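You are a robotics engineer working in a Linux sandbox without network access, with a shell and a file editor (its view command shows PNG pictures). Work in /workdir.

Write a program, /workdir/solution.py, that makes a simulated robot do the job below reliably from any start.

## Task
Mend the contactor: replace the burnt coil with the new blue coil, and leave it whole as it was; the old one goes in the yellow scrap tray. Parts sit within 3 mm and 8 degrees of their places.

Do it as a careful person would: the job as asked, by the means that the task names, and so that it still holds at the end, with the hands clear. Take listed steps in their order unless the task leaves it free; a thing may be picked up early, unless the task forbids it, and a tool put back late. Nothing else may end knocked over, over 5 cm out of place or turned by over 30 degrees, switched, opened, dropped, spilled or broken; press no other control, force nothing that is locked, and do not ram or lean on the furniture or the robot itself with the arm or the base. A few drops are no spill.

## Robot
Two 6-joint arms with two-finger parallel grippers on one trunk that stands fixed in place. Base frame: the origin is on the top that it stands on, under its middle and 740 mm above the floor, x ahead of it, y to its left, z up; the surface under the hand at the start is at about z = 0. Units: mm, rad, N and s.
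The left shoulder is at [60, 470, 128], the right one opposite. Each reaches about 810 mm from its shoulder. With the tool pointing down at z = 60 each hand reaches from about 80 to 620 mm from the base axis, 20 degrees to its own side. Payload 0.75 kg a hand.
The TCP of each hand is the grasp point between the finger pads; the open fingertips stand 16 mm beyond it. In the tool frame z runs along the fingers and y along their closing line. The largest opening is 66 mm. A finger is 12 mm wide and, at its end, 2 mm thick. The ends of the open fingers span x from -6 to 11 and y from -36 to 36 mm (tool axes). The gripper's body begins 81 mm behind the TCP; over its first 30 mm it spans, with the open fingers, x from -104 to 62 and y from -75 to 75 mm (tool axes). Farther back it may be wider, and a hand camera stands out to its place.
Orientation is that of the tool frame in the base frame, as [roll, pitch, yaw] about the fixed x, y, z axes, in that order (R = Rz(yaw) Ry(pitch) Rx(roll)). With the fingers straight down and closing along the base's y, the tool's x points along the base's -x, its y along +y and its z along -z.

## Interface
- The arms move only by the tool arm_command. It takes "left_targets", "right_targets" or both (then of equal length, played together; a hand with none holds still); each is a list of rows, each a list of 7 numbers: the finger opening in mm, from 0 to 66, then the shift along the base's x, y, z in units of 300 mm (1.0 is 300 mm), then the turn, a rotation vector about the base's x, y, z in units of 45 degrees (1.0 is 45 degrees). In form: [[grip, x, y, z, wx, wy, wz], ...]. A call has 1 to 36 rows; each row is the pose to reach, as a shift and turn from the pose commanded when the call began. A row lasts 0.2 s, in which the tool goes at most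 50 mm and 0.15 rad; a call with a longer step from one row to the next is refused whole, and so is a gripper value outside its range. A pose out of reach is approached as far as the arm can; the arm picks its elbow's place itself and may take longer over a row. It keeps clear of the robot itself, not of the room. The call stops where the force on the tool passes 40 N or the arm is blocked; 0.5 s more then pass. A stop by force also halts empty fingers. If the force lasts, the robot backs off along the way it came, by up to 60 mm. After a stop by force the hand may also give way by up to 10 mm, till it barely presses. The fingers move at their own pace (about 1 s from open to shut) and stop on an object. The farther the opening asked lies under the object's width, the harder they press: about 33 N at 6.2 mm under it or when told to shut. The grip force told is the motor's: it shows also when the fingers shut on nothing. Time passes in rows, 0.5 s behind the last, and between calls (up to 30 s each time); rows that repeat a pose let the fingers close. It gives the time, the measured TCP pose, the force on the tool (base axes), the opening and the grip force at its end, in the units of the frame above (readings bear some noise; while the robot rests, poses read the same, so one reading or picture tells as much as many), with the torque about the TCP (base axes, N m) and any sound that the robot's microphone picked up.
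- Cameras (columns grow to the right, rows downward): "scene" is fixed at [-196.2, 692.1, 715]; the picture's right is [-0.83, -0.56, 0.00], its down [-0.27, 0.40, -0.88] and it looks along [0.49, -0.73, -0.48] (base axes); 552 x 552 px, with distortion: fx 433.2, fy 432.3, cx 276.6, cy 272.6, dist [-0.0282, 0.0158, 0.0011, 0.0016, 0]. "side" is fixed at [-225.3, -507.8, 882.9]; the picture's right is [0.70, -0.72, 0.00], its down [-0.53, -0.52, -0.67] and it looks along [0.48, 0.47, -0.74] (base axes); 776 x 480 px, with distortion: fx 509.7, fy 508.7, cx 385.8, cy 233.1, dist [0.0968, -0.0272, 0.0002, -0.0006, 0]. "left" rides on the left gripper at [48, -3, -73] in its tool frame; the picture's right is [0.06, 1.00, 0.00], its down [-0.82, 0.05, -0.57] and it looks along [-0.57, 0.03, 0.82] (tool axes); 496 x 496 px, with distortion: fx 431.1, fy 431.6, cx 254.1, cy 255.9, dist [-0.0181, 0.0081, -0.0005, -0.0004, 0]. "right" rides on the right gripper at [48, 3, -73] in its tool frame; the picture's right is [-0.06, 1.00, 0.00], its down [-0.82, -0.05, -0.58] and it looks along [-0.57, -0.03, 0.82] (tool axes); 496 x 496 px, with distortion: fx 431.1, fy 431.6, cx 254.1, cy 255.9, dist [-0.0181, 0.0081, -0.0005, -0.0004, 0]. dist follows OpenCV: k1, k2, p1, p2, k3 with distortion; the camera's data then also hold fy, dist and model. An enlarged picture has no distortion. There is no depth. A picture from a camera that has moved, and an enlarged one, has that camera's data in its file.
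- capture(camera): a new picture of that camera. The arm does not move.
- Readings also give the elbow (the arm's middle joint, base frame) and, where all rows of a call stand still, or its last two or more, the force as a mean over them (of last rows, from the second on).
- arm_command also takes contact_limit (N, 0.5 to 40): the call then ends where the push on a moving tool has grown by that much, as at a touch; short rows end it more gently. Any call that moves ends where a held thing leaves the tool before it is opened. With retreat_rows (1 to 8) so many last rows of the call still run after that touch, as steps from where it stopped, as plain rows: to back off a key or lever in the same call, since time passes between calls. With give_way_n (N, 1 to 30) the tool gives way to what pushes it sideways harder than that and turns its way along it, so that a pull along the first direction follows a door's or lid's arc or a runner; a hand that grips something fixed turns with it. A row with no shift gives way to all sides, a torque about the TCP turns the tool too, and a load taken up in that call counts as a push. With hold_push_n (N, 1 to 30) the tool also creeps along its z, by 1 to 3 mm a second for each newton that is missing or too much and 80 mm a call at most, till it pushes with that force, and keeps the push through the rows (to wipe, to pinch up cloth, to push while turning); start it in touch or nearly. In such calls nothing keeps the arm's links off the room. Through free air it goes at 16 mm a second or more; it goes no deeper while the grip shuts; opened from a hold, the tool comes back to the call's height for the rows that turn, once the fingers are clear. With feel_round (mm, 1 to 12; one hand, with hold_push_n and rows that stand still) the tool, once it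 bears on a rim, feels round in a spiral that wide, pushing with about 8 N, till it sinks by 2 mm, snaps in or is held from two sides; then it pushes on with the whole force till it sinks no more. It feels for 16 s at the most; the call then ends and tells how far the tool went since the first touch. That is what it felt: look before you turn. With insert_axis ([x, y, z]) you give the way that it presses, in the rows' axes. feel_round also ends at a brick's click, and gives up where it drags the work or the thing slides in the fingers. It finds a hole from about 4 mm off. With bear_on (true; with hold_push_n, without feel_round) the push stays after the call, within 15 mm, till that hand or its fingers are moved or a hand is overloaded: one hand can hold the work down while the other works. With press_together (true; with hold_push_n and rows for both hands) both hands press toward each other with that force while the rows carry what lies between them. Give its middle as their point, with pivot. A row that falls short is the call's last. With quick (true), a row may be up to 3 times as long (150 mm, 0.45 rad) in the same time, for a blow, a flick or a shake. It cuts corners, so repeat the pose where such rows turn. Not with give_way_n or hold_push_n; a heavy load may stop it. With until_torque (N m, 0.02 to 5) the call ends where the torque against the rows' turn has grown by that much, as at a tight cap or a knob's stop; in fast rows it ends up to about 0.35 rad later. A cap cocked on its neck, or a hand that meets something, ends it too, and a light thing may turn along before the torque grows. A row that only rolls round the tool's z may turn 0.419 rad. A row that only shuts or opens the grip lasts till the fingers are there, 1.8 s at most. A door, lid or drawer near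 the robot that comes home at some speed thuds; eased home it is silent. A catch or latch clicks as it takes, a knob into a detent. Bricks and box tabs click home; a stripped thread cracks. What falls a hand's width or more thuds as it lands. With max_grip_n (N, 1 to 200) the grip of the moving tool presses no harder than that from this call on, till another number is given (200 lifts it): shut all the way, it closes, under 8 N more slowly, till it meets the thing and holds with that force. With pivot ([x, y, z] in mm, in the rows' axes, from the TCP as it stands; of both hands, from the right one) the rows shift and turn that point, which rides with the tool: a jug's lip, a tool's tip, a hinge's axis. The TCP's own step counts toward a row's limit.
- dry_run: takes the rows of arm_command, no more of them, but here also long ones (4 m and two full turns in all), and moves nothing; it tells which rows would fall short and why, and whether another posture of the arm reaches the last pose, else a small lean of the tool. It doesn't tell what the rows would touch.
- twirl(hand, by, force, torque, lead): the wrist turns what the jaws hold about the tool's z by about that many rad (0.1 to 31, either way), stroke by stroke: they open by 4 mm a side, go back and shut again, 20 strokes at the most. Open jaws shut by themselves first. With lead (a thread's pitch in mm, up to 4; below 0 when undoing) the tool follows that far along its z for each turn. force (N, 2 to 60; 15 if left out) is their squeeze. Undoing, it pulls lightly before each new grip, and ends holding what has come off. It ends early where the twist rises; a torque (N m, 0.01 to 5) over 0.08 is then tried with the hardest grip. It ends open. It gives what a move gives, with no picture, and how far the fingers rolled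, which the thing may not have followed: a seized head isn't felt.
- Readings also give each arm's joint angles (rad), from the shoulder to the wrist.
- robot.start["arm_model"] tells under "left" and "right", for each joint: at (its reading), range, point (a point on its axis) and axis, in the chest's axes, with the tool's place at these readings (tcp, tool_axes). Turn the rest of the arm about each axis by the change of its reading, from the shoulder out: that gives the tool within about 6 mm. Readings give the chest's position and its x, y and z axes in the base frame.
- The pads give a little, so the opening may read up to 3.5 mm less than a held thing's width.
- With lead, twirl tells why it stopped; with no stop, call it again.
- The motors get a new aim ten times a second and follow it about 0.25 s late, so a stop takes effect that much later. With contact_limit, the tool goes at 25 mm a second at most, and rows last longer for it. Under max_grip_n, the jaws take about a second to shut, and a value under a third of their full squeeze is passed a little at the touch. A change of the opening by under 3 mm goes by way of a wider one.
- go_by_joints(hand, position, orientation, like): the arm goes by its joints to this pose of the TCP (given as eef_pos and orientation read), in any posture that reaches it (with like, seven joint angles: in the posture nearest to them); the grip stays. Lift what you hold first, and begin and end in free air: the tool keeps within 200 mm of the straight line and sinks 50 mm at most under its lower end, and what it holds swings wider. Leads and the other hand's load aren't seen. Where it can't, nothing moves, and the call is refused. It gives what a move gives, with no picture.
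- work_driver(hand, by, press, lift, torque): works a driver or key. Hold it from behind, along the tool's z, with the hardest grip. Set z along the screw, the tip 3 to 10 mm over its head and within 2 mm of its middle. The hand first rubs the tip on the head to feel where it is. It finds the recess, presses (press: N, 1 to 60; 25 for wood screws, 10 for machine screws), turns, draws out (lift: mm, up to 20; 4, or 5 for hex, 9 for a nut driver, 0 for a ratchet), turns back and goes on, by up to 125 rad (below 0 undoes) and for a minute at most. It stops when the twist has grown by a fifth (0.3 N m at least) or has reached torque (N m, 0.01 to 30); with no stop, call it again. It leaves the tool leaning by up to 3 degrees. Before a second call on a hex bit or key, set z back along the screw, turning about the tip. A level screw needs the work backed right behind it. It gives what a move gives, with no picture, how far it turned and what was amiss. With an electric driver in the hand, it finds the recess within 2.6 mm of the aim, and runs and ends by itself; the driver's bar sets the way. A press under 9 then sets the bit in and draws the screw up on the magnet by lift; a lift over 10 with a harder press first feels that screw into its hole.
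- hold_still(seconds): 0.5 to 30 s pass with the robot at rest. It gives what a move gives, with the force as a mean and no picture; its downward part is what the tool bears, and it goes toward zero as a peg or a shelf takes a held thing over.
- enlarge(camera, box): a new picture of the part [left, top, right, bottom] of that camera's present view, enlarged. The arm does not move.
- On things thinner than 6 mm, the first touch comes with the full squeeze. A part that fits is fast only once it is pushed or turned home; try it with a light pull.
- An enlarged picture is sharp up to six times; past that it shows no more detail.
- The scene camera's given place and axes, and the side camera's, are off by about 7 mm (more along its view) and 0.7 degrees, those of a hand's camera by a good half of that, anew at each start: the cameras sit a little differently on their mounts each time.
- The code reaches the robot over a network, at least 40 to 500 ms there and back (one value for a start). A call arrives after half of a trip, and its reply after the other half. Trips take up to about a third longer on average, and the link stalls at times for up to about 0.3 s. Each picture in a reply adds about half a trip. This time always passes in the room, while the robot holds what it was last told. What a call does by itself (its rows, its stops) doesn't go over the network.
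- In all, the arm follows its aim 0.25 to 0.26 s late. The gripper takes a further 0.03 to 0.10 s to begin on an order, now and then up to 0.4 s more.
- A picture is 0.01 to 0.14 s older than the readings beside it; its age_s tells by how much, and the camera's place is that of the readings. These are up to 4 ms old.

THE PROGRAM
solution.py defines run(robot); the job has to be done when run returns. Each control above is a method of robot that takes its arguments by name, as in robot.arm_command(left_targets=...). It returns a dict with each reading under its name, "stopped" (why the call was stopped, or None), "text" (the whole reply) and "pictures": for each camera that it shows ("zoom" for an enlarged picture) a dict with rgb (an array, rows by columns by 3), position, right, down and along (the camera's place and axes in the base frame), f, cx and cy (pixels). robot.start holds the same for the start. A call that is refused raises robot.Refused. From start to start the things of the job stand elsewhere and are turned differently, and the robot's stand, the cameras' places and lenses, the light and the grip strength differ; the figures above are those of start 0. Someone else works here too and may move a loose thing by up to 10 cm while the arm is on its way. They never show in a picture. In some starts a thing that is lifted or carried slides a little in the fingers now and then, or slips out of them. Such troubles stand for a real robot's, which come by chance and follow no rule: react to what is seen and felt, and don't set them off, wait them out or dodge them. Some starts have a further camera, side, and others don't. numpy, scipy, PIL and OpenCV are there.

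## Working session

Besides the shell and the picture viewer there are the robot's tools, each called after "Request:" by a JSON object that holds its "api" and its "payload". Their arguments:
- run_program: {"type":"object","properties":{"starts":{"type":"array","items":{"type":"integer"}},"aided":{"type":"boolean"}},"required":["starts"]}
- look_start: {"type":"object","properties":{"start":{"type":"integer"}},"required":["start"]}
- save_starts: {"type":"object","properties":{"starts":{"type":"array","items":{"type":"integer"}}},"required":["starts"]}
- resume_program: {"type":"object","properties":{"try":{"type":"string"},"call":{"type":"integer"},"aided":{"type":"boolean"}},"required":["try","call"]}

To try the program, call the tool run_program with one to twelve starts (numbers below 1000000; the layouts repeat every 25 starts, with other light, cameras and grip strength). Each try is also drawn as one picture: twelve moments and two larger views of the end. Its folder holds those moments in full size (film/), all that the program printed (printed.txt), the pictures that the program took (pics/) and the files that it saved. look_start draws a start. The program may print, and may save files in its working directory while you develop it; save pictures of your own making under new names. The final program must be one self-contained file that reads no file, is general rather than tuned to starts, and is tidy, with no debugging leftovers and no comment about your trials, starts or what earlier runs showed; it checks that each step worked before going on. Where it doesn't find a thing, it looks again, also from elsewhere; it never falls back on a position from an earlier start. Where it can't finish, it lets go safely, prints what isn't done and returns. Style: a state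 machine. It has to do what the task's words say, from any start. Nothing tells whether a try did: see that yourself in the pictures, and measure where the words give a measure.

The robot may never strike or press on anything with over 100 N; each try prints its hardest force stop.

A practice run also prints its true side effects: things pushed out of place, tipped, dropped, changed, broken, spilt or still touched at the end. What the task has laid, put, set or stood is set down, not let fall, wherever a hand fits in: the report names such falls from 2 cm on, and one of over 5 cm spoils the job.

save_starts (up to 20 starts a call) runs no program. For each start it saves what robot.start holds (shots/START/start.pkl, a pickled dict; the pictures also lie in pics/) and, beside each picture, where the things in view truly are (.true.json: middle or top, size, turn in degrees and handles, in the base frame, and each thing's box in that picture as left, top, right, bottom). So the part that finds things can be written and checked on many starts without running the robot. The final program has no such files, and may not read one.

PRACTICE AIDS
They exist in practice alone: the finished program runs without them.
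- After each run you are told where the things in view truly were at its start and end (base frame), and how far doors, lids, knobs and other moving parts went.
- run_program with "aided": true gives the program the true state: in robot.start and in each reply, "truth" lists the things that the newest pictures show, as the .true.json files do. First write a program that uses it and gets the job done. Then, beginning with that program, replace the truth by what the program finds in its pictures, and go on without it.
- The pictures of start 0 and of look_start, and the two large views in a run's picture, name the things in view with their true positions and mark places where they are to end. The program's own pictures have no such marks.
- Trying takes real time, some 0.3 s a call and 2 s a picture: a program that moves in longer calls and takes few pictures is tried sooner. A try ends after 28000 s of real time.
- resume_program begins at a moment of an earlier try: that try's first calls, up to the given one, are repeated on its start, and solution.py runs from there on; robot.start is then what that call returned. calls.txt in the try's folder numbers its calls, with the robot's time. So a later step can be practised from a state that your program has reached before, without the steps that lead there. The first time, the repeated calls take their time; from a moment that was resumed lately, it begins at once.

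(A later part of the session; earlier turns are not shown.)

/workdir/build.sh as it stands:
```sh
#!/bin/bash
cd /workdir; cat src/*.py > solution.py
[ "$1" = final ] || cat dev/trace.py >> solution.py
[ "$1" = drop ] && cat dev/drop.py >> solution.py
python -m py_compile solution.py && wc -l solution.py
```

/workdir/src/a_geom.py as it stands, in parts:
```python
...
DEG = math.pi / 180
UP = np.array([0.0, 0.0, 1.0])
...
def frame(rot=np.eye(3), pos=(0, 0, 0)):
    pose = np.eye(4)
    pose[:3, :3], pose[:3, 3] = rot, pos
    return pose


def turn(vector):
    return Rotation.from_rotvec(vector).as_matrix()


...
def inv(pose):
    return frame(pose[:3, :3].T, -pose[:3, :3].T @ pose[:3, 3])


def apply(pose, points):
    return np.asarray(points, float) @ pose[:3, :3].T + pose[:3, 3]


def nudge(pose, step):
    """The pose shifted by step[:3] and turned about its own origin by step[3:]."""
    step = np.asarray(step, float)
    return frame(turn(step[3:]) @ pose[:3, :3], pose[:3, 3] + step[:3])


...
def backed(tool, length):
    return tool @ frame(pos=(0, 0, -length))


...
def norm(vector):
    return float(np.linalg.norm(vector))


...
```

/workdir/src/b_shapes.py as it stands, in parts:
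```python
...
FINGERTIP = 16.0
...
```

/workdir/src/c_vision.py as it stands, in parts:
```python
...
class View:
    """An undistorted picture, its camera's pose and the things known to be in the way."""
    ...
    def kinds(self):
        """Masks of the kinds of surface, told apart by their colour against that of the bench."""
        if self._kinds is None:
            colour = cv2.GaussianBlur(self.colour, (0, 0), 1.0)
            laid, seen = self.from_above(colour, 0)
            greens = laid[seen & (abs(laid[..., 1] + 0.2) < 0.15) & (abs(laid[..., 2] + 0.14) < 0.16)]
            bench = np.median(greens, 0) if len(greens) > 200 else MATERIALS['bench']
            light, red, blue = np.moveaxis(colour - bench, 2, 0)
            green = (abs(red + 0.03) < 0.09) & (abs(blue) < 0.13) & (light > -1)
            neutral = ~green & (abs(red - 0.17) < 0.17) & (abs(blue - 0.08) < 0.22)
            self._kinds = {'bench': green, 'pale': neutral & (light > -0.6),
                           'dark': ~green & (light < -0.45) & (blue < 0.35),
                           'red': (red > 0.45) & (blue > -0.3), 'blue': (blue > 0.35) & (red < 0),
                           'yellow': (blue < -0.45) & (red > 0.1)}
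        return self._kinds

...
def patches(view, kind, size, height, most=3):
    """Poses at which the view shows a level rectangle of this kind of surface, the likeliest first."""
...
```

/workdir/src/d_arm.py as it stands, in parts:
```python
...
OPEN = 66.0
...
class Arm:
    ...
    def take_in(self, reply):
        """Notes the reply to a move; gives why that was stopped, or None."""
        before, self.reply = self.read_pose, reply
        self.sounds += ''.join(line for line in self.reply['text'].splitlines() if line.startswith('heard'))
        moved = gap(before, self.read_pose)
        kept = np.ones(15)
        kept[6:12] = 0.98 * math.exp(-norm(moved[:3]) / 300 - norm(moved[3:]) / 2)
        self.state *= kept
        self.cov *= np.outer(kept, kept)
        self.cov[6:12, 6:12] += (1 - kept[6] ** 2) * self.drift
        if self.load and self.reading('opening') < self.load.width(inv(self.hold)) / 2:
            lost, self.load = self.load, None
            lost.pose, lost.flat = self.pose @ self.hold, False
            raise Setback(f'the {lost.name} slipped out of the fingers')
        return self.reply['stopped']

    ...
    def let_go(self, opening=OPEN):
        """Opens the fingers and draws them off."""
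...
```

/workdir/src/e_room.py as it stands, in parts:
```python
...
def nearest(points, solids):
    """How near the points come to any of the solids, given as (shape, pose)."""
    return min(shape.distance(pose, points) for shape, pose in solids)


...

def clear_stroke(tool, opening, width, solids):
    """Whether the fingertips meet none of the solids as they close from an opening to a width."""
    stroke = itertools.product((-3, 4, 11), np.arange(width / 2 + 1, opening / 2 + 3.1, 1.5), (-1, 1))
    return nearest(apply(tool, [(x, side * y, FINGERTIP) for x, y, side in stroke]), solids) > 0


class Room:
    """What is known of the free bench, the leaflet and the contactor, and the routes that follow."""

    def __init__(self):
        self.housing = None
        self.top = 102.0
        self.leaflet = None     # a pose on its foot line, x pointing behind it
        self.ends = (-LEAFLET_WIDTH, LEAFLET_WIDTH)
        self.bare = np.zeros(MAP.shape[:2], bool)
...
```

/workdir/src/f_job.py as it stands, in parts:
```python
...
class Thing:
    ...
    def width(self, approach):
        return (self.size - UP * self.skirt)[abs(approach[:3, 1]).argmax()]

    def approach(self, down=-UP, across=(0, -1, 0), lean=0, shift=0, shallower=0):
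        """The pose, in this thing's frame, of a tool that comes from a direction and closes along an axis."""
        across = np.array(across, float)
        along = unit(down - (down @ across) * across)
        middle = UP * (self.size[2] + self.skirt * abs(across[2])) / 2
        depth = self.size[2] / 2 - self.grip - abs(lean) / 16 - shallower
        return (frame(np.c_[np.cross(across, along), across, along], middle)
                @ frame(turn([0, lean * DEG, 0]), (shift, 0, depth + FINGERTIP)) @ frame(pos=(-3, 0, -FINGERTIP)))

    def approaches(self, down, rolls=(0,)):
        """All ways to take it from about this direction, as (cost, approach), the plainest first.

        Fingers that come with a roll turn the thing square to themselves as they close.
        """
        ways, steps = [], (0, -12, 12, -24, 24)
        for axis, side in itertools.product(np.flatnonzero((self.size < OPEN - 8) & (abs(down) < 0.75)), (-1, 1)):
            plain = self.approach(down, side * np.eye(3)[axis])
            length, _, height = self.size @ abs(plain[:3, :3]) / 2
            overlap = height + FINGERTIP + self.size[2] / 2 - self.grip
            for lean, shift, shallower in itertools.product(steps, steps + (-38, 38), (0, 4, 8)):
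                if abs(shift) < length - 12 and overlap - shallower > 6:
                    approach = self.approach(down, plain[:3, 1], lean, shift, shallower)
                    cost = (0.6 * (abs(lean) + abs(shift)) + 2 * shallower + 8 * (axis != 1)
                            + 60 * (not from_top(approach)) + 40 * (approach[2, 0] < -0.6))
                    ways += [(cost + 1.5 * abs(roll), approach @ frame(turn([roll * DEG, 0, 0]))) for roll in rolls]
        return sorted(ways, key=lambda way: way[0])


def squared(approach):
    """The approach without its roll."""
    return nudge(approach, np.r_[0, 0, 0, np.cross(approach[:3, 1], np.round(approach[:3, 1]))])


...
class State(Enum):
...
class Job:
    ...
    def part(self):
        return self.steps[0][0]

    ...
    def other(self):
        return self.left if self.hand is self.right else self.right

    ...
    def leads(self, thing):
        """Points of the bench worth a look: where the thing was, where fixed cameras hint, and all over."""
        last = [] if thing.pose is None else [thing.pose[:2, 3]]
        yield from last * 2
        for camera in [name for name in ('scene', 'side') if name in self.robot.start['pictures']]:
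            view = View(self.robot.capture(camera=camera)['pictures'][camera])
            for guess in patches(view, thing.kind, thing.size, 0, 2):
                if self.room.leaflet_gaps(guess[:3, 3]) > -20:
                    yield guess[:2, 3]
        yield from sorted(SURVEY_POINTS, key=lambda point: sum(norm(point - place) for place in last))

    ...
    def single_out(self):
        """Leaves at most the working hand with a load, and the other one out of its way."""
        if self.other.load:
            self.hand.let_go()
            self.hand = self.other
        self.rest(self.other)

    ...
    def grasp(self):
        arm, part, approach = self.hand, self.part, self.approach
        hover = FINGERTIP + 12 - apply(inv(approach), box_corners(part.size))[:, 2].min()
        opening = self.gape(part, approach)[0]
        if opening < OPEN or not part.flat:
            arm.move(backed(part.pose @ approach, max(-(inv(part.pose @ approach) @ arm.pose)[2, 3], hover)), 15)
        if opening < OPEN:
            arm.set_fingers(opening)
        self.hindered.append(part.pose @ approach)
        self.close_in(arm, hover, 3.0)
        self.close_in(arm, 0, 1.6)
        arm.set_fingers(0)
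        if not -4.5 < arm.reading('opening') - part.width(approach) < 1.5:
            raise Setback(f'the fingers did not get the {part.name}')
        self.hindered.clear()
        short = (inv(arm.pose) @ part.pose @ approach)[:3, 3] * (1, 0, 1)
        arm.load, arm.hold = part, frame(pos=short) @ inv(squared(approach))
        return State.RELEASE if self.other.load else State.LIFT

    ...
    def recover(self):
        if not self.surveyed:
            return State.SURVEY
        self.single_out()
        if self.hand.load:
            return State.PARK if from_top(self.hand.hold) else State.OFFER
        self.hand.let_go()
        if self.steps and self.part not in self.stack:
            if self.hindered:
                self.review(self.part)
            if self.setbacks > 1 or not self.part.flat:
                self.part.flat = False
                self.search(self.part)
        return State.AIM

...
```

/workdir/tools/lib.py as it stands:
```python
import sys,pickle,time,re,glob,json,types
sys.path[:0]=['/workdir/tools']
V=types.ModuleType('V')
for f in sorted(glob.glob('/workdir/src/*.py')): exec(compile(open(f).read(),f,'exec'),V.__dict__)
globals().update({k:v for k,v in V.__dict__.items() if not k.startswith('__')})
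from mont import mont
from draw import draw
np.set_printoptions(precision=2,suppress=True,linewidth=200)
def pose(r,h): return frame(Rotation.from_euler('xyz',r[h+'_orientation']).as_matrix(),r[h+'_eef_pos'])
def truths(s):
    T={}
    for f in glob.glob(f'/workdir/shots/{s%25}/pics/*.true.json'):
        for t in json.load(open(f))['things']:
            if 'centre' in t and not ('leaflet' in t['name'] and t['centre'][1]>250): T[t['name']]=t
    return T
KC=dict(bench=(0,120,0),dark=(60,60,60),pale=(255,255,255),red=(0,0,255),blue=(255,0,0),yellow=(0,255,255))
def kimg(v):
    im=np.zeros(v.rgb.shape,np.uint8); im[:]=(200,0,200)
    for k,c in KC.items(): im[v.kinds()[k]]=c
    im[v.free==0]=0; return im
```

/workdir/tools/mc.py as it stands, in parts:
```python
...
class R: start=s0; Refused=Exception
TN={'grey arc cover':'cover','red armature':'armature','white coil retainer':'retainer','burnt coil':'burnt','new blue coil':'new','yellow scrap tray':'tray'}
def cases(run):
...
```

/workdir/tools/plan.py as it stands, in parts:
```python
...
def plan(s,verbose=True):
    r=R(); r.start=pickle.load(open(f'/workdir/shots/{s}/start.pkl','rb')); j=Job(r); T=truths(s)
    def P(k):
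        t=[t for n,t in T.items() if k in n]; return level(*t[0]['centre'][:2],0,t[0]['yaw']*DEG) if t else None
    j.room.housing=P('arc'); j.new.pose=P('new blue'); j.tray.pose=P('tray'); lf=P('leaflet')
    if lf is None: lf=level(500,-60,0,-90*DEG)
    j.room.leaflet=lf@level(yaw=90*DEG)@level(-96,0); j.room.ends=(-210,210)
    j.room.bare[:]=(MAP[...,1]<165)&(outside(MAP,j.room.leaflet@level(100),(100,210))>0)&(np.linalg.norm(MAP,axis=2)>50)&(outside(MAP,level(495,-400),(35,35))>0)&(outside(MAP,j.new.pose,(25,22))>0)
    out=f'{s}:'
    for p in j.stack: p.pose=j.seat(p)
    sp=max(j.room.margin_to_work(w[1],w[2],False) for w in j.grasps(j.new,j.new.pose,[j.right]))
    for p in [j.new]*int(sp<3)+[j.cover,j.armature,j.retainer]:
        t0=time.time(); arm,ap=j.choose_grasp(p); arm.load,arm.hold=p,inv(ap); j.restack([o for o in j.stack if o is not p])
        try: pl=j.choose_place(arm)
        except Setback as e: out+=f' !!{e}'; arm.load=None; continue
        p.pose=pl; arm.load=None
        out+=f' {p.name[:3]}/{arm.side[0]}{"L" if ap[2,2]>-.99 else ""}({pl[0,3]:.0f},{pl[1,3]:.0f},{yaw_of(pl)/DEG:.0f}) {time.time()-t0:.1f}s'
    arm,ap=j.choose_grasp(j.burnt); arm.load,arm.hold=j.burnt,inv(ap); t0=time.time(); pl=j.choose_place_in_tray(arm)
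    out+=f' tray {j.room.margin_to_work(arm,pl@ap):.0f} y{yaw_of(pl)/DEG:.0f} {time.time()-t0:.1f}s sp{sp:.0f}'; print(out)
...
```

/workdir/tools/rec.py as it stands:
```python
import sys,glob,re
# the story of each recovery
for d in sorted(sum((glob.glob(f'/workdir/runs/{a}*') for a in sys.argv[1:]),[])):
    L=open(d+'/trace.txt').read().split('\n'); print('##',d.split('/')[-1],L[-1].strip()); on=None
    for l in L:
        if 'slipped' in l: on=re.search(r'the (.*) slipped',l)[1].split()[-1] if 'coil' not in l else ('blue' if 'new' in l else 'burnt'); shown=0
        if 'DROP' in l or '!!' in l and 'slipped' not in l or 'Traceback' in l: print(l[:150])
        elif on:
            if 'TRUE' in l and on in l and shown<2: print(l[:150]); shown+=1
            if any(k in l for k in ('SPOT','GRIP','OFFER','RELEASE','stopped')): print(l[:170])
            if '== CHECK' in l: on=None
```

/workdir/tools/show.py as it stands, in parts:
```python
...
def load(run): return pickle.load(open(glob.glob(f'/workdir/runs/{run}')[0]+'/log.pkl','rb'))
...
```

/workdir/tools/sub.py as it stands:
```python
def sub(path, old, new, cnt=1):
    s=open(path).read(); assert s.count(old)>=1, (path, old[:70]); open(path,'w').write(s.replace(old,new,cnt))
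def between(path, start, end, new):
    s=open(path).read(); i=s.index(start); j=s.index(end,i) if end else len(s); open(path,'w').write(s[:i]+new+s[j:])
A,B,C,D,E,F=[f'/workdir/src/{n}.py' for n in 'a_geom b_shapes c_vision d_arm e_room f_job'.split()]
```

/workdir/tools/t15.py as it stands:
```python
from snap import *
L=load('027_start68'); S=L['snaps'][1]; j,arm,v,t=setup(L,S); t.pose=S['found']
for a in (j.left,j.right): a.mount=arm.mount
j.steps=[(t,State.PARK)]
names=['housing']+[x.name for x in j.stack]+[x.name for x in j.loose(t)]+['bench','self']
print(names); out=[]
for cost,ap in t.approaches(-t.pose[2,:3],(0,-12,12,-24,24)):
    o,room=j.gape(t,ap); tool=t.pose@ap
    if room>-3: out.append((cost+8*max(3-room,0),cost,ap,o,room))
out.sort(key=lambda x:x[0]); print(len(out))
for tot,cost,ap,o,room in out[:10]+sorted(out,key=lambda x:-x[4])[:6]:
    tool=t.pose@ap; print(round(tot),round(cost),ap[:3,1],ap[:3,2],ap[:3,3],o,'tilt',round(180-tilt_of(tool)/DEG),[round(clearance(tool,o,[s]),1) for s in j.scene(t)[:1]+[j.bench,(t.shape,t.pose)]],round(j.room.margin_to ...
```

```bash
cd /workdir/tools && python - <<'E'
from sub import *
sub(C,"'yellow': (blue < -0.45) & (red > 0.1)}","'yellow': (blue < -0.21) & (red > 0.16)}")
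between(E,"def clear_stroke(","class Room:",'''def clear_stroke(tool, opening, width, solids):
    """Whether the fingertips meet none of the solids as they come in open and then close to a width."""
    way = list(itertools.product((opening / 2, opening / 2 + 2.5), np.arange(FINGERTIP, -70, -4)))
    way += [(y, FINGERTIP) for y in np.arange(width / 2 + 1, opening / 2, 1.5)]
    points = [(x, side * y, z) for x, side, (y, z) in itertools.product((-3, 4, 11), (-1, 1), way)]
    return nearest(apply(tool, points), solids) > 0


''')
sub(D,"            lost, self.load = self.load, None\n","            lost, self.load, self.grip = self.load, None, OPEN\n")
sub(F,'''        if self.other.load:
            self.hand.let_go()
            self.hand = self.other
''','''        if self.other.load or not self.hand.load:
            self.hand.let_go()
        if self.other.load:
            self.hand = self.other
''')
sub(F,'''else State.OFFER
        self.hand.let_go()
''','''else State.OFFER
''')
E
OMP_NUM_THREADS=1 python t15.py | sed 's/np.float64//g' | head -8
cat > t16.py <<'E'
from show import *
# does the wider yellow still find the tray (and nothing else) in the survey views and the fixed cameras?
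for s in range(25):
    try: st=pickle.load(open(f'/workdir/shots/{s}/start.pkl','rb'))
    except Exception: continue
    T=truths(s).get('yellow scrap tray'); out=[]
    for cam in ('scene','side'):
        if cam in st['pictures']:
            v=View(st['pictures'][cam]); g=patches(v,'yellow',np.array([130,110,30.]),0,2)
            out.append(cam+' '+' '.join(f"{norm(x[:2,3]-T['centre'][:2]):.0f}" for x in g))
    print(s,*out,end=' | ')
E
OMP_NUM_THREADS=1 python t16.py
```

```text
['housing', 'burnt coil', 'retainer', 'arc cover', 'new coil', 'scrap tray', 'bench', 'self']
106
148 104 [-0.01 -0.41  0.91] [-0.01 -0.91 -0.41] [-2.86 10.04 12.  ] 31.0 tilt 11 [(0.6), (6.3), (-2.5)] 78
148 104 [ 0.01  0.41 -0.91] [-0.01 -0.91 -0.41] [ 3.14  9.96 12.  ] 31.0 tilt 11 [(0.6), (6.3), (-2.5)] 7
156 111 [-0.08  0.4  -0.91] [ 0.18 -0.9  -0.41] [-0.24 11.03 12.  ] 31.0 tilt 15 [(-1.9), (5.8), (-2.5)] 25
156 111 [-0.01 -0.41  0.91] [-0.01 -0.91 -0.41] [ 9.14  9.88 12.  ] 31.0 tilt 11 [(0.6), (6.3), (-2.5)] 82
156 111 [ 0.01  0.41 -0.91] [-0.01 -0.91 -0.41] [-8.86 10.12 12.  ] 31.0 tilt 11 [(0.6), (6.3), (-2.5)] 6
156 111 [-0.01 -0.41  0.91] [-0.01 -0.91 -0.41] [-14.86  10.2   12.  ] 31.0 tilt 11 [(0.1), (6.3), (-2.5)] 75
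0 scene 44 47 side 13 | 1 scene 21 70 side 46 | 2 scene 9 side 4 | 3 scene 14 side 25 | 4 scene 48 side 25 67 | 5 scene 5 side 20 | 6 scene 31 64 side  | 7 scene 17 side 9 | 8 scene 24 115 side 18 | 9 scene 20 side 31 63 | 10 scene 23 side 16 | 11 scene 10 side 15 94 | 12 scene 38 side 27 | 13 scene 22 side 39 | 14 scene 48 43 side 9 | 15 scene 28 side 22 69 | 16 scene 27 side 36 | 17 scene 40 54 side 17 75 | 18 scene 62 32 side 18 | 19 scene 60 130 side 4 | 20 scene 24 68 side 28 118 | 21 scene 13 side 8 | 22 scene 28 side 12 90 | 23 scene 20 side 8 85 | 24 scene 29 65 side 15 99 | 
```

```bash
cd /workdir/tools && python - <<'E'
from sub import *
sub(F,'''    def approach(self, down''','''    def centre(self, across):
        """The point that comes to lie midway between fingers that close along an axis."""
        return UP * (self.size[2] + self.skirt * abs(across[2])) / 2

    def approach(self, down''')
sub(F,'''        middle = UP * (self.size[2] + self.skirt * abs(across[2])) / 2
''','')
sub(F,"np.c_[np.cross(across, along), across, along], middle)","np.c_[np.cross(across, along), across, along], self.centre(across))")
sub(F,'''                    ways += [(cost + 1.5 * abs(roll), approach @ frame(turn([roll * DEG, 0, 0]))) for roll in rolls]
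        return sorted(ways, key=lambda way: way[0])


def squared(approach):
    """The approach without its roll."""
    return nudge(approach, np.r_[0, 0, 0, np.cross(approach[:3, 1], np.round(approach[:3, 1]))])
''','''                    pivot = FINGERTIP - (overlap - shallower) / 2
                    for roll in rolls:
                        rolled = backed(approach @ frame(turn([roll * DEG, 0, 0]), (0, 0, pivot)), pivot)
                        ways.append((cost + 1.5 * abs(roll), rolled))
        return sorted(ways, key=lambda way: way[0])

    def squared(self, approach):
        """The approach as it is once the fingers have closed."""
        across = np.round(approach[:3, 1])
        off = (self.centre(across) - approach[:3, 3]) @ across
        return nudge(approach, np.r_[off * across, np.cross(approach[:3, 1], across)])
''')
sub(F,"inv(squared(approach))","inv(part.squared(approach))")
E
OMP_NUM_THREADS=1 python t15.py | sed 's/np.float64//g' | head -8; cd ..; ./build.sh drop
```

```text
['housing', 'burnt coil', 'retainer', 'arc cover', 'new coil', 'scrap tray', 'bench', 'self']
120
133 104 [ 0.01  0.41 -0.91] [-0.01 -0.91 -0.41] [ 3.13  9.56 13.89] 31.0 tilt 11 [(2.2), (7.1), (-0.7)] 6
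133 104 [-0.01 -0.41  0.91] [-0.01 -0.91 -0.41] [-2.87  9.64 13.89] 31.0 tilt 11 [(2.2), (7.1), (-0.7)] 77
138 112 [-0.01 -0.41  0.91] [-0.01 -0.91 -0.41] [-2.82 13.46 14.71] 31.0 tilt 11 [(3.9), (10.7), (-0.2)] 78
139 112 [ 0.01  0.41 -0.91] [-0.01 -0.91 -0.41] [ 3.18 13.38 14.71] 31.0 tilt 11 [(3.9), (10.7), (-0.4)] 7
140 111 [-0.01 -0.41  0.91] [-0.01 -0.91 -0.41] [ 9.13  9.47 13.89] 31.0 tilt 11 [(2.2), (7.1), (-0.7)] 81
140 111 [ 0.01  0.41 -0.91] [-0.01 -0.91 -0.41] [-8.87  9.72 13.89] 31.0 tilt 11 [(2.2), (7.1), (-0.7)] 5
1966 solution.py
```

Request:
{"api": "run_program", "payload": {"starts": [51,75,76,77,78,79,80,81], "aided": true}}

```text
start 51: the program ran to its end; ended at 769 s after 423 calls; force stops 0; side effects: none; picture: runs/028_start51/film.png
truly, at the start (base frame, mm): new blue coil middle [109.0, 4.0, 13.0], turned -176.0 degrees; white coil retainer middle [250.0, -70.0, 51.0], turned -90.0 degrees; red armature middle [250.0, -70.0, 72.0], turned -90.0 degrees; grey arc cover middle [250.0, -70.0, 90.0], turned -90.0 degrees; burnt coil middle [250.0, -70.0, 33.0], turned -90.0 degrees; scrap tray top [200.0, -255.0, 4.0], turned -92.0 degrees; leaflet middle [516.0, -31.0, 133.0], turned -82.0 degrees; clear fuse cover middle [320.0, 210.0, 18.0], turned -90.0 degrees; green fuse middle [220.0, 225.0, 15.0], turned -90.0 degrees; clear fuse cover middle [320.0, 270.0, 18.0], turned -90.0 degrees; red fuse middle [220.0, 271.0, 15.0], turned -90.0 degrees; yellow scrap tray middle [200.0, -255.0, 15.0], turned -92.0 degrees; green fuse middle [220.0, 317.0, 15.0], turned -90.0 degrees; clear fuse cover middle [320.0, 330.0, 18.0], turned -90.0 degrees; insulating tape middle [495.0, -400.0, 10.0], turned 90.0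 degrees
truly, at the end (base frame, mm): new blue coil middle [250.0, -70.0, 33.0], turned -90.0 degrees; white coil retainer middle [251.0, -69.0, 51.0], turned -90.0 degrees; red armature middle [251.0, -69.0, 72.0], turned -90.0 degrees; grey arc cover middle [250.0, -70.0, 90.0], turned -90.0 degrees; burnt coil middle [201.0, -257.0, 17.0], turned -32.0 degrees; scrap tray top [200.0, -255.0, 4.0], turned -92.0 degrees; clear fuse cover middle [320.0, 330.0, 18.0], turned -90.0 degrees; clear fuse cover middle [320.0, 270.0, 18.0], turned -90.0 degrees; green fuse middle [220.0, 317.0, 15.0], turned -90.0 degrees; red fuse middle [220.0, 271.0, 15.0], turned -90.0 degrees; clear fuse cover middle [320.0, 210.0, 18.0], turned -90.0 degrees; green fuse middle [220.0, 225.0, 15.0], turned -90.0 degrees; yellow scrap tray middle [200.0, -255.0, 15.0], turned -92.0 degrees; insulating tape middle [495.0, -400.0, 10.0], turned 90.0 degrees; leaflet middle [554.0, 510.0, 133.0], turned -90.0 degrees; marker pen middle [595.0, -470.0, 9.0], turned 115.0 degrees
PARK: the arc cover slipped out of the fingers
PARK: the armature slipped out of the fingers
SCRAP: the burnt coil slipped out of the fingers
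LIFT: the new coil slipped out of the fingers
The contactor is mended and the burnt coil lies in the scrap tray.

start 75: the program ran to its end; ended at 797 s after 295 calls; force stops 0; side effects: ct burnt was dropped, not set down; picture: runs/028_start75/film.png
truly, at the start (base frame, mm): new blue coil middle [359.0, -128.0, 13.0], turned 43.0 degrees; white coil retainer middle [250.0, -70.0, 51.0], turned -90.0 degrees; grey arc cover middle [250.0, -70.0, 90.0], turned -90.0 degrees; burnt coil middle [250.0, -70.0, 33.0], turned -90.0 degrees; scrap tray top [130.0, -291.0, 4.0], turned -55.0 degrees; clear fuse cover middle [320.0, 330.0, 18.0], turned -90.0 degrees; leaflet middle [554.0, 510.0, 133.0], turned -90.0 degrees; green fuse middle [220.0, 317.0, 15.0], turned -90.0 degrees; clear fuse cover middle [320.0, 270.0, 18.0], turned -90.0 degrees; insulating tape middle [495.0, -400.0, 10.0], turned 90.0 degrees; red fuse middle [220.0, 271.0, 15.0], turned -90.0 degrees; yellow scrap tray middle [130.0, -291.0, 15.0], turned -55.0 degrees; clear fuse cover middle [320.0, 210.0, 18.0], turned -90.0 degrees; green fuse middle [220.0, 225.0, 15.0], turned -90.0 degrees; marker pen middle [595.0, -470.0, 9.0], turned 115.0 degrees
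truly, at the end (base frame, mm): new blue coil middle [373.0, -147.0, 13.0], turned 27.0 degrees; white coil retainer middle [168.0, 53.0, 5.0], turned -90.0 degrees; red armature middle [359.0, 0.0, 12.0], turned -86.0 degrees; grey arc cover middle [139.0, -68.0, 12.0], turned -90.0 degrees; burnt coil middle [253.0, 37.0, 25.0], turned 79.0 degrees; scrap tray top [130.0, -291.0, 4.0], turned -55.0 degrees; clear fuse cover middle [320.0, 330.0, 18.0], turned -90.0 degrees; green fuse middle [220.0, 317.0, 15.0], turned -90.0 degrees; clear fuse cover middle [320.0, 270.0, 18.0], turned -90.0 degrees; red fuse middle [220.0, 271.0, 15.0], turned -90.0 degrees; insulating tape middle [495.0, -400.0, 10.0], turned 90.0 degrees; clear fuse cover middle [320.0, 210.0, 18.0], turned -90.0 degrees; green fuse middle [220.0, 225.0, 15.0], turned -90.0 degrees; leaflet middle [554.0, 510.0, 133.0], turned -90.0 degrees; yellow scrap tray middle [130.0, -291.0, 15.0], turned -55.0 degrees; marker pen middle [595.0, -470.0, 9.0], turned 115.0 degrees
PARK: the arc cover slipped out of the fingers
PARK: the retainer slipped out of the fingers
LIFT: the burnt coil slipped out of the fingers
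GRASP: the burnt coil is no longer under the hand
OFFER: cannot make out the burnt coil in the right hand
SCRAP: the burnt coil slipped out of the fingers
FIND: cannot get a close look at the burnt coil
Not done: scrap the burnt coil, fit the new coil, fit the retainer, fit the armature, fit the arc cover

start 76: the program ran to its end; ended at 865 s after 363 calls; force stops 0; side effects: ct burnt was dropped, not set down; picture: runs/028_start76/film.png
truly, at the start (base frame, mm): new blue coil middle [109.0, 4.0, 13.0], turned -176.0 degrees; white coil retainer middle [250.0, -70.0, 51.0], turned -90.0 degrees; red armature middle [250.0, -70.0, 72.0], turned -90.0 degrees; grey arc cover middle [250.0, -70.0, 90.0], turned -90.0 degrees; burnt coil middle [250.0, -70.0, 33.0], turned -90.0 degrees; scrap tray top [200.0, -255.0, 4.0], turned -92.0 degrees; leaflet middle [516.0, -31.0, 133.0], turned -82.0 degrees; clear fuse cover middle [320.0, 210.0, 18.0], turned -90.0 degrees; green fuse middle [220.0, 225.0, 15.0], turned -90.0 degrees; clear fuse cover middle [320.0, 270.0, 18.0], turned -90.0 degrees; insulating tape middle [495.0, -400.0, 10.0], turned 90.0 degrees; red fuse middle [220.0, 271.0, 15.0], turned -90.0 degrees; green fuse middle [220.0, 317.0, 15.0], turned -90.0 degrees; clear fuse cover middle [320.0, 330.0, 18.0], turned -90.0 degrees; yellow scrap tray middle [200.0, -255.0, 15.0], turned -92.0 degrees; marker pen middle [595.0, -470.0, 9.0], turned 115.0 degrees
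truly, at the end (base frame, mm): 
PARK: the armature slipped out of the fingers
FIND: no hand can reach the armature
PARK: the retainer slipped out of the fingers
SCRAP: the burnt coil slipped out of the fingers
GRASP: the fingers do not get to the burnt coil
GRASP: the fingers did not get the burnt coil
GRASP: the fingers did not get the burnt coil
GRASP: the fingers did not get the burnt coil
Not done: scrap the burnt coil, fit the new coil, fit the retainer, fit the armature, fit the arc cover

start 77: the program ran to its end; ended at 899 s after 412 calls; force stops 0; side effects: none; picture: runs/028_start77/film.png
truly, at the start (base frame, mm): new blue coil middle [236.0, 95.0, 13.0], turned -149.0 degrees; white coil retainer middle [250.0, -70.0, 51.0], turned -90.0 degrees; red armature middle [250.0, -70.0, 72.0], turned -90.0 degrees; grey arc cover middle [250.0, -70.0, 90.0], turned -90.0 degrees; burnt coil middle [250.0, -70.0, 33.0], turned -90.0 degrees; scrap tray top [202.0, -289.0, 4.0], turned -69.0 degrees; insulating tape middle [495.0, -400.0, 10.0], turned 90.0 degrees; leaflet middle [476.0, -80.0, 133.0], turned -94.0 degrees; clear fuse cover middle [320.0, 210.0, 18.0], turned -90.0 degrees; green fuse middle [220.0, 225.0, 15.0], turned -90.0 degrees; marker pen middle [595.0, -470.0, 9.0], turned 115.0 degrees; yellow scrap tray middle [202.0, -289.0, 15.0], turned -69.0 degrees; clear fuse cover middle [320.0, 270.0, 18.0], turned -90.0 degrees; green fuse middle [220.0, 317.0, 15.0], turned -90.0 degrees; clear fuse cover middle [320.0, 330.0, 18.0], turned -90.0 degrees
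truly, at the end (base frame, mm): new blue coil middle [133.0, -82.0, 22.0], turned -99.0 degrees; white coil retainer middle [302.0, -192.0, 5.0], turned -90.0 degrees; red armature middle [65.0, -69.0, 12.0], turned -108.0 degrees; grey arc cover middle [101.0, -166.0, 12.0], turned -87.0 degrees; burnt coil middle [203.0, -289.0, 17.0], turned -99.0 degrees; scrap tray top [202.0, -289.0, 4.0], turned -69.0 degrees; clear fuse cover middle [320.0, 330.0, 18.0], turned -90.0 degrees; clear fuse cover middle [320.0, 270.0, 18.0], turned -90.0 degrees; green fuse middle [220.0, 317.0, 15.0], turned -90.0 degrees; red fuse middle [220.0, 271.0, 15.0], turned -90.0 degrees; yellow scrap tray middle [202.0, -289.0, 15.0], turned -69.0 degrees; insulating tape middle [495.0, -400.0, 10.0], turned 90.0 degrees; clear fuse cover middle [320.0, 210.0, 18.0], turned -90.0 degrees; leaflet middle [554.0, 510.0, 133.0], turned -90.0 degrees; marker pen middle [595.0, -470.0, 9.0], turned 115.0 degrees; leaflet middle [476.0, -80.0, 133.0], turned -94.0 degrees
PARK: the armature slipped out of the fingers
PARK: the retainer slipped out of the fingers
FIT: the new coil slipped out of the fingers
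LIFT: the new coil slipped out of the fingers
FIT: the new coil slipped out of the fingers
FIT: the new coil slipped out of the fingers
OFFER: the new coil slipped out of the fingers
Not done: fit the new coil, fit the retainer, fit the armature, fit the arc cover

start 78: the program ran to its end; ended at 781 s after 396 calls; force stops 0; side effects: none; picture: runs/028_start78/film.png
truly, at the start (base frame, mm): new blue coil middle [120.0, -16.0, 13.0], turned 7.0 degrees; white coil retainer middle [250.0, -70.0, 51.0], turned -90.0 degrees; red armature middle [250.0, -70.0, 72.0], turned -90.0 degrees; grey arc cover middle [250.0, -70.0, 90.0], turned -90.0 degrees; burnt coil middle [250.0, -70.0, 33.0], turned -90.0 degrees; scrap tray top [163.0, -217.0, 4.0], turned -113.0 degrees; leaflet middle [554.0, 510.0, 133.0], turned -90.0 degrees; clear fuse cover middle [320.0, 330.0, 18.0], turned -90.0 degrees; yellow scrap tray middle [163.0, -217.0, 15.0], turned -113.0 degrees; insulating tape middle [495.0, -400.0, 10.0], turned 90.0 degrees; clear fuse cover middle [320.0, 270.0, 18.0], turned -90.0 degrees; green fuse middle [220.0, 317.0, 15.0], turned -90.0 degrees; red fuse middle [220.0, 271.0, 15.0], turned -90.0 degrees; clear fuse cover middle [320.0, 210.0, 18.0], turned -90.0 degrees; leaflet middle [515.0, -15.0, 133.0], turned -79.0 degrees; green fuse middle [220.0, 225.0, 15.0], turned -90.0 degrees
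truly, at the end (base frame, mm): new blue coil middle [250.0, -70.0, 33.0], turned 90.0 degrees; white coil retainer middle [251.0, -69.0, 51.0], turned -90.0 degrees; red armature middle [250.0, -69.0, 72.0], turned -90.0 degrees; grey arc cover middle [250.0, -70.0, 90.0], turned -90.0 degrees; burnt coil middle [155.0, -217.0, 17.0], turned 130.0 degrees; scrap tray top [153.0, -218.0, 4.0], turned -110.0 degrees; clear fuse cover middle [320.0, 330.0, 18.0], turned -90.0 degrees; green fuse middle [220.0, 317.0, 15.0], turned -90.0 degrees; clear fuse cover middle [320.0, 270.0, 18.0], turned -90.0 degrees; red fuse middle [220.0, 271.0, 15.0], turned -90.0 degrees; clear fuse cover middle [320.0, 210.0, 18.0], turned -90.0 degrees; insulating tape middle [495.0, -400.0, 10.0], turned 90.0 degrees; green fuse middle [220.0, 225.0, 15.0], turned -90.0 degrees; leaflet middle [554.0, 510.0, 133.0], turned -90.0 degrees; yellow scrap tray middle [153.0, -218.0, 15.0], turned -110.0 degrees; marker pen middle [595.0, -470.0, 9.0], turned 115.0 degrees
PARK: the armature slipped out of the fingers
FIND: no hand can reach the armature
GRASP: the armature is no longer under the hand
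PARK: the retainer slipped out of the fingers
SCRAP: the burnt coil slipped out of the fingers
GRASP: the new coil is no longer under the hand
FIT: the retainer slipped out of the fingers
The contactor is mended and the burnt coil lies in the scrap tray.

start 79: the program ran to its end; ended at 1086 s after 516 calls; force stops 0; side effects: none; picture: runs/028_start79/film.png
truly, at the start (base frame, mm): new blue coil middle [125.0, 43.0, 13.0], turned -72.0 degrees; white coil retainer middle [250.0, -70.0, 51.0], turned -90.0 degrees; grey arc cover middle [250.0, -70.0, 90.0], turned -90.0 degrees; burnt coil middle [250.0, -70.0, 33.0], turned -90.0 degrees; scrap tray top [318.0, -303.0, 4.0], turned -84.0 degrees; yellow scrap tray middle [318.0, -303.0, 15.0], turned -84.0 degrees; clear fuse cover middle [320.0, 330.0, 18.0], turned -90.0 degrees; leaflet middle [554.0, 510.0, 133.0], turned -90.0 degrees; green fuse middle [220.0, 317.0, 15.0], turned -90.0 degrees; clear fuse cover middle [320.0, 270.0, 18.0], turned -90.0 degrees; red fuse middle [220.0, 271.0, 15.0], turned -90.0 degrees; insulating tape middle [495.0, -400.0, 10.0], turned 90.0 degrees; clear fuse cover middle [320.0, 210.0, 18.0], turned -90.0 degrees; green fuse middle [220.0, 225.0, 15.0], turned -90.0 degrees; leaflet middle [547.0, -41.0, 133.0], turned -81.0 degrees
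truly, at the end (base frame, mm): new blue coil middle [251.0, -70.0, 33.0], turned -90.0 degrees; white coil retainer middle [251.0, -69.0, 51.0], turned 90.0 degrees; red armature middle [250.0, -69.0, 72.0], turned -90.0 degrees; grey arc cover middle [250.0, -70.0, 90.0], turned -90.0 degrees; burnt coil middle [321.0, -304.0, 17.0], turned -114.0 degrees; scrap tray top [319.0, -303.0, 4.0], turned -84.0 degrees; clear fuse cover middle [320.0, 330.0, 18.0], turned -90.0 degrees; yellow scrap tray middle [319.0, -303.0, 15.0], turned -84.0 degrees; clear fuse cover middle [320.0, 270.0, 18.0], turned -90.0 degrees; green fuse middle [220.0, 317.0, 15.0], turned -90.0 degrees; red fuse middle [220.0, 271.0, 15.0], turned -90.0 degrees; clear fuse cover middle [320.0, 210.0, 18.0], turned -90.0 degrees; insulating tape middle [495.0, -400.0, 10.0], turned 90.0 degrees; green fuse middle [220.0, 225.0, 15.0], turned -90.0 degrees; leaflet middle [554.0, 510.0, 133.0], turned -90.0 degrees; marker pen middle [595.0, -470.0, 9.0], turned 115.0 degrees
FIT: the new coil slipped out of the fingers
FIT: the new coil slipped out of the fingers
FIT: the retainer slipped out of the fingers
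GRASP: the fingers did not get the retainer
FIND: no hand can reach the retainer
FIT: the retainer slipped out of the fingers
The contactor is mended and the burnt coil lies in the scrap tray.

start 80: the program ran to its end; ended at 359 s after 135 calls; force stops 0; side effects: none; picture: runs/028_start80/film.png
truly, at the start (base frame, mm): new blue coil middle [311.0, 90.0, 13.0], turned 43.0 degrees; white coil retainer middle [250.0, -70.0, 51.0], turned -90.0 degrees; red armature middle [250.0, -70.0, 72.0], turned -90.0 degrees; grey arc cover middle [250.0, -70.0, 90.0], turned -90.0 degrees; burnt coil middle [250.0, -70.0, 33.0], turned -90.0 degrees; scrap tray top [136.0, -283.0, 4.0], turned -114.0 degrees; clear fuse cover middle [320.0, 210.0, 18.0], turned -90.0 degrees; leaflet middle [491.0, -106.0, 133.0], turned -89.0 degrees; insulating tape middle [495.0, -400.0, 10.0], turned 90.0 degrees; clear fuse cover middle [320.0, 270.0, 18.0], turned -90.0 degrees; green fuse middle [220.0, 225.0, 15.0], turned -90.0 degrees; red fuse middle [220.0, 271.0, 15.0], turned -90.0 degrees; marker pen middle [595.0, -470.0, 9.0], turned 115.0 degrees; clear fuse cover middle [320.0, 330.0, 18.0], turned -90.0 degrees; green fuse middle [220.0, 317.0, 15.0], turned -90.0 degrees; yellow scrap tray middle [136.0, -283.0, 15.0], turned -114.0 degrees
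truly, at the end (base frame, mm): new blue coil middle [165.0, 52.0, 13.0], turned 88.0 degrees; white coil retainer middle [250.0, -70.0, 51.0], turned -90.0 degrees; red armature middle [380.0, -41.0, 14.0], turned -80.0 degrees; grey arc cover middle [141.0, -68.0, 12.0], turned -90.0 degrees; burnt coil middle [250.0, -70.0, 33.0], turned -90.0 degrees; scrap tray top [136.0, -283.0, 4.0], turned -114.0 degrees; clear fuse cover middle [320.0, 330.0, 18.0], turned -90.0 degrees; green fuse middle [220.0, 317.0, 15.0], turned -90.0 degrees; clear fuse cover middle [320.0, 270.0, 18.0], turned -90.0 degrees; red fuse middle [220.0, 271.0, 15.0], turned -90.0 degrees; clear fuse cover middle [320.0, 210.0, 18.0], turned -90.0 degrees; green fuse middle [220.0, 225.0, 15.0], turned -90.0 degrees; insulating tape middle [495.0, -400.0, 10.0], turned 90.0 degrees; yellow scrap tray middle [136.0, -283.0, 15.0], turned -114.0 degrees; leaflet middle [554.0, 510.0, 133.0], turned -90.0 degrees; marker pen middle [595.0, -470.0, 9.0], turned 115.0 degrees
PARK: the arc cover slipped out of the fingers
PARK: the armature slipped out of the fingers
FIND: no hand can reach the armature
FIND: no hand can reach the armature
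FIND: no hand can reach the armature
FIND: no hand can reach the armature
Not done: park the armature, park the retainer, scrap the burnt coil, fit the new coil, fit the retainer, fit the armature, fit the arc cover

start 81: the program ran to its end; ended at 677 s after 367 calls; force stops 0; side effects: none; picture: runs/028_start81/film.png
truly, at the start (base frame, mm): new blue coil middle [310.0, 51.0, 13.0], turned -157.0 degrees; white coil retainer middle [250.0, -70.0, 51.0], turned -90.0 degrees; red armature middle [250.0, -70.0, 72.0], turned -90.0 degrees; grey arc cover middle [250.0, -70.0, 90.0], turned -90.0 degrees; burnt coil middle [250.0, -70.0, 33.0], turned -90.0 degrees; scrap tray top [133.0, -291.0, 4.0], turned -101.0 degrees; clear fuse cover middle [320.0, 210.0, 18.0], turned -90.0 degrees; green fuse middle [220.0, 225.0, 15.0], turned -90.0 degrees; clear fuse cover middle [320.0, 270.0, 18.0], turned -90.0 degrees; leaflet middle [553.0, -68.0, 133.0], turned -94.0 degrees; red fuse middle [220.0, 271.0, 15.0], turned -90.0 degrees; yellow scrap tray middle [133.0, -291.0, 15.0], turned -101.0 degrees; green fuse middle [220.0, 317.0, 15.0], turned -90.0 degrees; clear fuse cover middle [320.0, 330.0, 18.0], turned -90.0 degrees; insulating tape middle [495.0, -400.0, 10.0], turned 90.0 degrees
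truly, at the end (base frame, mm): new blue coil middle [250.0, -70.0, 33.0], turned 90.0 degrees; white coil retainer middle [249.0, -70.0, 51.0], turned -90.0 degrees; red armature middle [251.0, -69.0, 72.0], turned -90.0 degrees; grey arc cover middle [250.0, -70.0, 90.0], turned -90.0 degrees; burnt coil middle [134.0, -288.0, 17.0], turned -71.0 degrees; scrap tray top [133.0, -291.0, 4.0], turned -101.0 degrees; clear fuse cover middle [320.0, 330.0, 18.0], turned -90.0 degrees; green fuse middle [220.0, 317.0, 15.0], turned -90.0 degrees; clear fuse cover middle [320.0, 270.0, 18.0], turned -90.0 degrees; red fuse middle [220.0, 271.0, 15.0], turned -90.0 degrees; clear fuse cover middle [320.0, 210.0, 18.0], turned -90.0 degrees; insulating tape middle [495.0, -400.0, 10.0], turned 90.0 degrees; green fuse middle [220.0, 225.0, 15.0], turned -90.0 degrees; leaflet middle [554.0, 510.0, 133.0], turned -90.0 degrees; yellow scrap tray middle [133.0, -291.0, 15.0], turned -101.0 degrees; marker pen middle [595.0, -470.0, 9.0], turned 115.0 degrees
PARK: the new coil slipped out of the fingers
PARK: the arc cover slipped out of the fingers
PARK: the arc cover slipped out of the fingers
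SCRAP: the burnt coil slipped out of the fingers
LIFT: the new coil slipped out of the fingers
The contactor is mended and the burnt coil lies in the scrap tray.
```

```bash
cd /workdir && python tools/rec.py 028_start75 028_start76 028_start80 | sed 's/  */ /g' | cut -c1-140 | awk '/##/{p=0} /##/||/DROP.*burnt/||/DROP.*armature/{p=1} /DROP.*(cover|retainer)/{p=0} p'
```

```text
## 028_start75 796.7 cpu 320 pictures 75
 315.7 DROP nasty burnt coil (269.3 -68.1 167.6 y-94.7 t51.1)
 330.4 TRUE burnt coil [395.0, -89.0, 22.0] 67.0 90
 330.4 SPOT v43 burnt coil no 20s
 352.7 SPOT v44 burnt coil no 19s
 376.2 SPOT v46 burnt coil (395.6 -89.3 14.2 y-113.3 t89.1) 15s
 396.0 GRIP right across [ 0. 0. -1.] along [-0.1 1. 0. ] at [ -1.9 -15.7 13. ] gape [66. 8.] spare 27
 403.2 SPOT v48 burnt coil (395.7 -91.5 19.6 y-113.1 t89.3) 17s
 403.2 GRIP right across [0. 0. 1.] along [ 0. -1. 0.] at [-3.1 15.5 13. ] gape [66. 9.7] spare 28
 424.4 SPOT v49 burnt coil (395.8 -91.3 19.6 y-113.0 t89.6) 15s
 457.4 TRUE burnt coil [396.0, -90.0, 37.0] 67.0 90
 457.4 == OFFER burnt coil
 490.7 !! Setback('the burnt coil is no longer under the hand')
 500.3 == OFFER burnt coil
 522.7 !! Setback('cannot make out the burnt coil in the right hand')
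 532.2 == OFFER burnt coil
 568.9 == RELEASE burnt coil
 610.2 GRIP right across [0. 1. 0.] along [ 0. 0. -1.] at [ 3. 0. 28.5] gape [66. 7.6] spare 5
 633.3 DROP nasty burnt coil (245.5 8.4 147.1 y-0.3 t10.6)
 646.8 TRUE burnt coil [253.0, 37.0, 25.0] 79.0 90
 646.8 SPOT v69 burnt coil (255.2 35.6 22.2 y-179.2 t89.7) 19s
 671.0 GRIP left across [0. 1. 0.] along [-1. 0. -0.] at [15.5 0. 10.1] gape [66. 11.] spare 92
 681.6 SPOT v71 burnt coil (252.9 35.3 23.2 y125.4 t89.7) 21s
 681.6 GRIP right across [0. 1. 0.] along [-1. 0. -0.] at [15.5 0. 10.1] gape [66. 8.4] spare 25
 716.2 SPOT v72 burnt coil (254.1 36.1 23.3 y-163.3 t89.9) 15s
 716.2 GRIP left across [0. 1. 0.] along [-1. 0. -0.] at [15.5 0. 10. ] gape [66. 11.] spare 89
 742.8 SPOT v73 burnt coil (252.9 35.5 22.9 y89.6 t89.7) 18s
 742.8 GRIP right across [0. 1. 0.] along [-1. 0. -0.] at [15.5 0. 10.1] gape [66. 8.2] spare 25
 771.2 SPOT v74 burnt coil (254.0 36.2 23.2 y-113.9 t89.8) 12s
 771.2 !! Setback('cannot get a close look at the burnt coil')
## 028_start76 864.6 cpu 435 pictures 93
 72.0 DROP armature (310.6 -162.3 107.0 y-90.4 t0.0)
 78.6 TRUE red armature [333.0, -105.0, 12.0] -68.0 180
 78.6 SPOT v19 armature (334.8 -101.2 4.5 y-68.0 t178.4) 16s
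 78.6 !! Setback('no hand can reach the armature')
 113.6 SPOT v20 armature (334.5 -105.3 10.0 y-68.1 t178.2) 16s
 113.6 GRIP right across [0. 1. 0.] along [-0.4 0. 0.9] at [41.5 0. -0.2] gape [39. 0.5] spare 24
 147.6 SPOT v21 armature (333.6 -105.2 10.6 y-68.2 t178.7) 14s
 173.0 TRUE red armature [332.0, -105.0, 31.0] -68.0 179
 173.0 == OFFER armature
 208.0 == RELEASE armature
 416.3 DROP nasty burnt coil (270.0 -54.0 139.2 y-76.3 t53.9)
 428.9 SPOT v51 burnt coil no 19s
 449.3 SPOT v52 burnt coil no 17s
 469.5 SPOT v54 burnt coil (419.6 -151.9 13.2 y-80.9 t1.6) 13s
 486.2 GRIP right across [1. 0. 0.] along [ 0. 0.2 -1. ] at [ 0. -5.9 28.4] gape [66. 8.1] spare 10
 497.7 SPOT v56 burnt coil (420.6 -151.1 14.0 y-81.2 t2.5) 22s
 526.4 !! Setback('the fingers do not get to the burnt coil')
 533.5 SPOT v58 retainer (283.5 51.0 4.5 y-4.5 t0.0) 1s
 533.5 SPOT v58 armature (208.7 77.3 12.0 y-92.7 t0.0) 1s
 533.5 SPOT v58 arc cover (383.3 -67.5 12.0 y-76.2 t0.0) 1s
 533.5 SPOT v58 new coil (110.6 2.3 13.0 y-173.8 t0.0) 1s
 533.5 SPOT v58 scrap tray no 1s
 541.3 SPOT v59 burnt coil (419.8 -151.4 11.8 y-81.0 t0.8) 19s
 564.2 GRIP right across [-1. -0.1 0.2] along [-0.2 0.4 -0.9] at [ 2.3 -3.4 33.7] gape [57. 1.7] spare 12
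 580.9 SPOT v61 burnt coil no 14s
 596.6 SPOT v62 burnt coil (418.7 -150.7 13.6 y-80.6 t1.2) 13s
 596.6 GRIP right across [-1. 0. 0.] along [ 0. 0.4 -0.9] at [ 0. -3.5 29.9] gape [57. -1.7] spare 18
 619.3 SPOT v63 burnt coil no 12s
 633.0 SPOT v64 burnt coil (419.6 -150.9 13.1 y-80.9 t1.0) 11s
 633.0 GRIP right across [ 0.9 0.1 -0.4] along [-0.4 0.2 -0.9] at [ 4.5 -5.8 31.4] gape [66. 3.2] spare 2
 659.2 SPOT v65 burnt coil (419.2 -151.3 11.9 y-81.0 t0.8) 18s
 706.9 !! Setback('the fingers did not get the burnt coil')
 714.4 SPOT v74 retainer (283.4 51.2 4.5 y-4.1 t0.0) 1s
 714.4 SPOT v74 armature (208.6 76.4 12.0 y-93.0 t0.0) 1s
 714.4 SPOT v74 arc cover (380.2 -54.5 12.0 y-77.1 t0.0) 1s
 714.4 SPOT v74 new coil no 1s
 714.4 SPOT v74 scrap tray no 1s
 719.7 SPOT v75 burnt coil (416.4 -130.2 13.1 y-80.0 t0.9) 13s
 736.6 GRIP right across [ 0.9 0.1 -0.4] along [-0.4 0.2 -0.9] at [ 4.5 -5.8 31.4] gape [66. 3.3] spare 1
 748.2 SPOT v77 burnt coil (415.5 -130.1 12.2 y-79.9 t0.8) 13s
 783.3 !! Setback('the fingers did not get the burnt coil')
 792.4 SPOT v84 retainer (283.5 51.3 4.5 y-4.2 t0.0) 0s
 792.4 SPOT v84 armature (208.5 77.8 12.0 y-92.8 t0.0) 0s
 792.4 SPOT v84 arc cover (375.1 -36.8 12.0 y-77.5 t0.0) 1s
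 792.4 SPOT v84 new coil (109.1 3.0 13.0 y-179.6 t0.0) 1s
 792.4 SPOT v84 scrap tray no 1s
 796.7 SPOT v85 burnt coil (412.3 -111.6 13.2 y-78.0 t0.8) 10s
 810.6 GRIP right across [ 0.9 0.1 -0.4] along [-0.4 0.2 -0.9] at [ 4.5 -5.9 31.4] gape [66. 3.3] spare 1
 820.5 SPOT v87 burnt coil (411.7 -111.7 12.6 y-77.8 t0.4) 11s
 849.6 !! Setback('the fingers did not get the burnt coil')
## 028_start80 359.4 cpu 310 pictures 35
 186.3 DROP nasty armature (274.6 -87.7 139.3 y-87.4 t41.9)
 197.2 TRUE red armature [380.0, -41.0, 14.0] -80.0 55
 197.2 SPOT v30 armature no 14s
 212.7 SPOT v31 armature (393.3 -38.5 3.3 y-79.8 t54.4) 13s
 212.7 !! Setback('no hand can reach the armature')
 248.9 SPOT v32 armature (390.3 -42.4 9.0 y-80.6 t53.7) 13s
 248.9 !! Setback('no hand can reach the armature')
 284.3 SPOT v33 armature (390.4 -43.0 11.0 y-80.4 t54.2) 13s
 284.3 !! Setback('no hand can reach the armature')
 319.1 SPOT v34 armature (390.7 -45.6 16.3 y-80.5 t57.6) 13s
 319.1 !! Setback('no hand can reach the armature')
```

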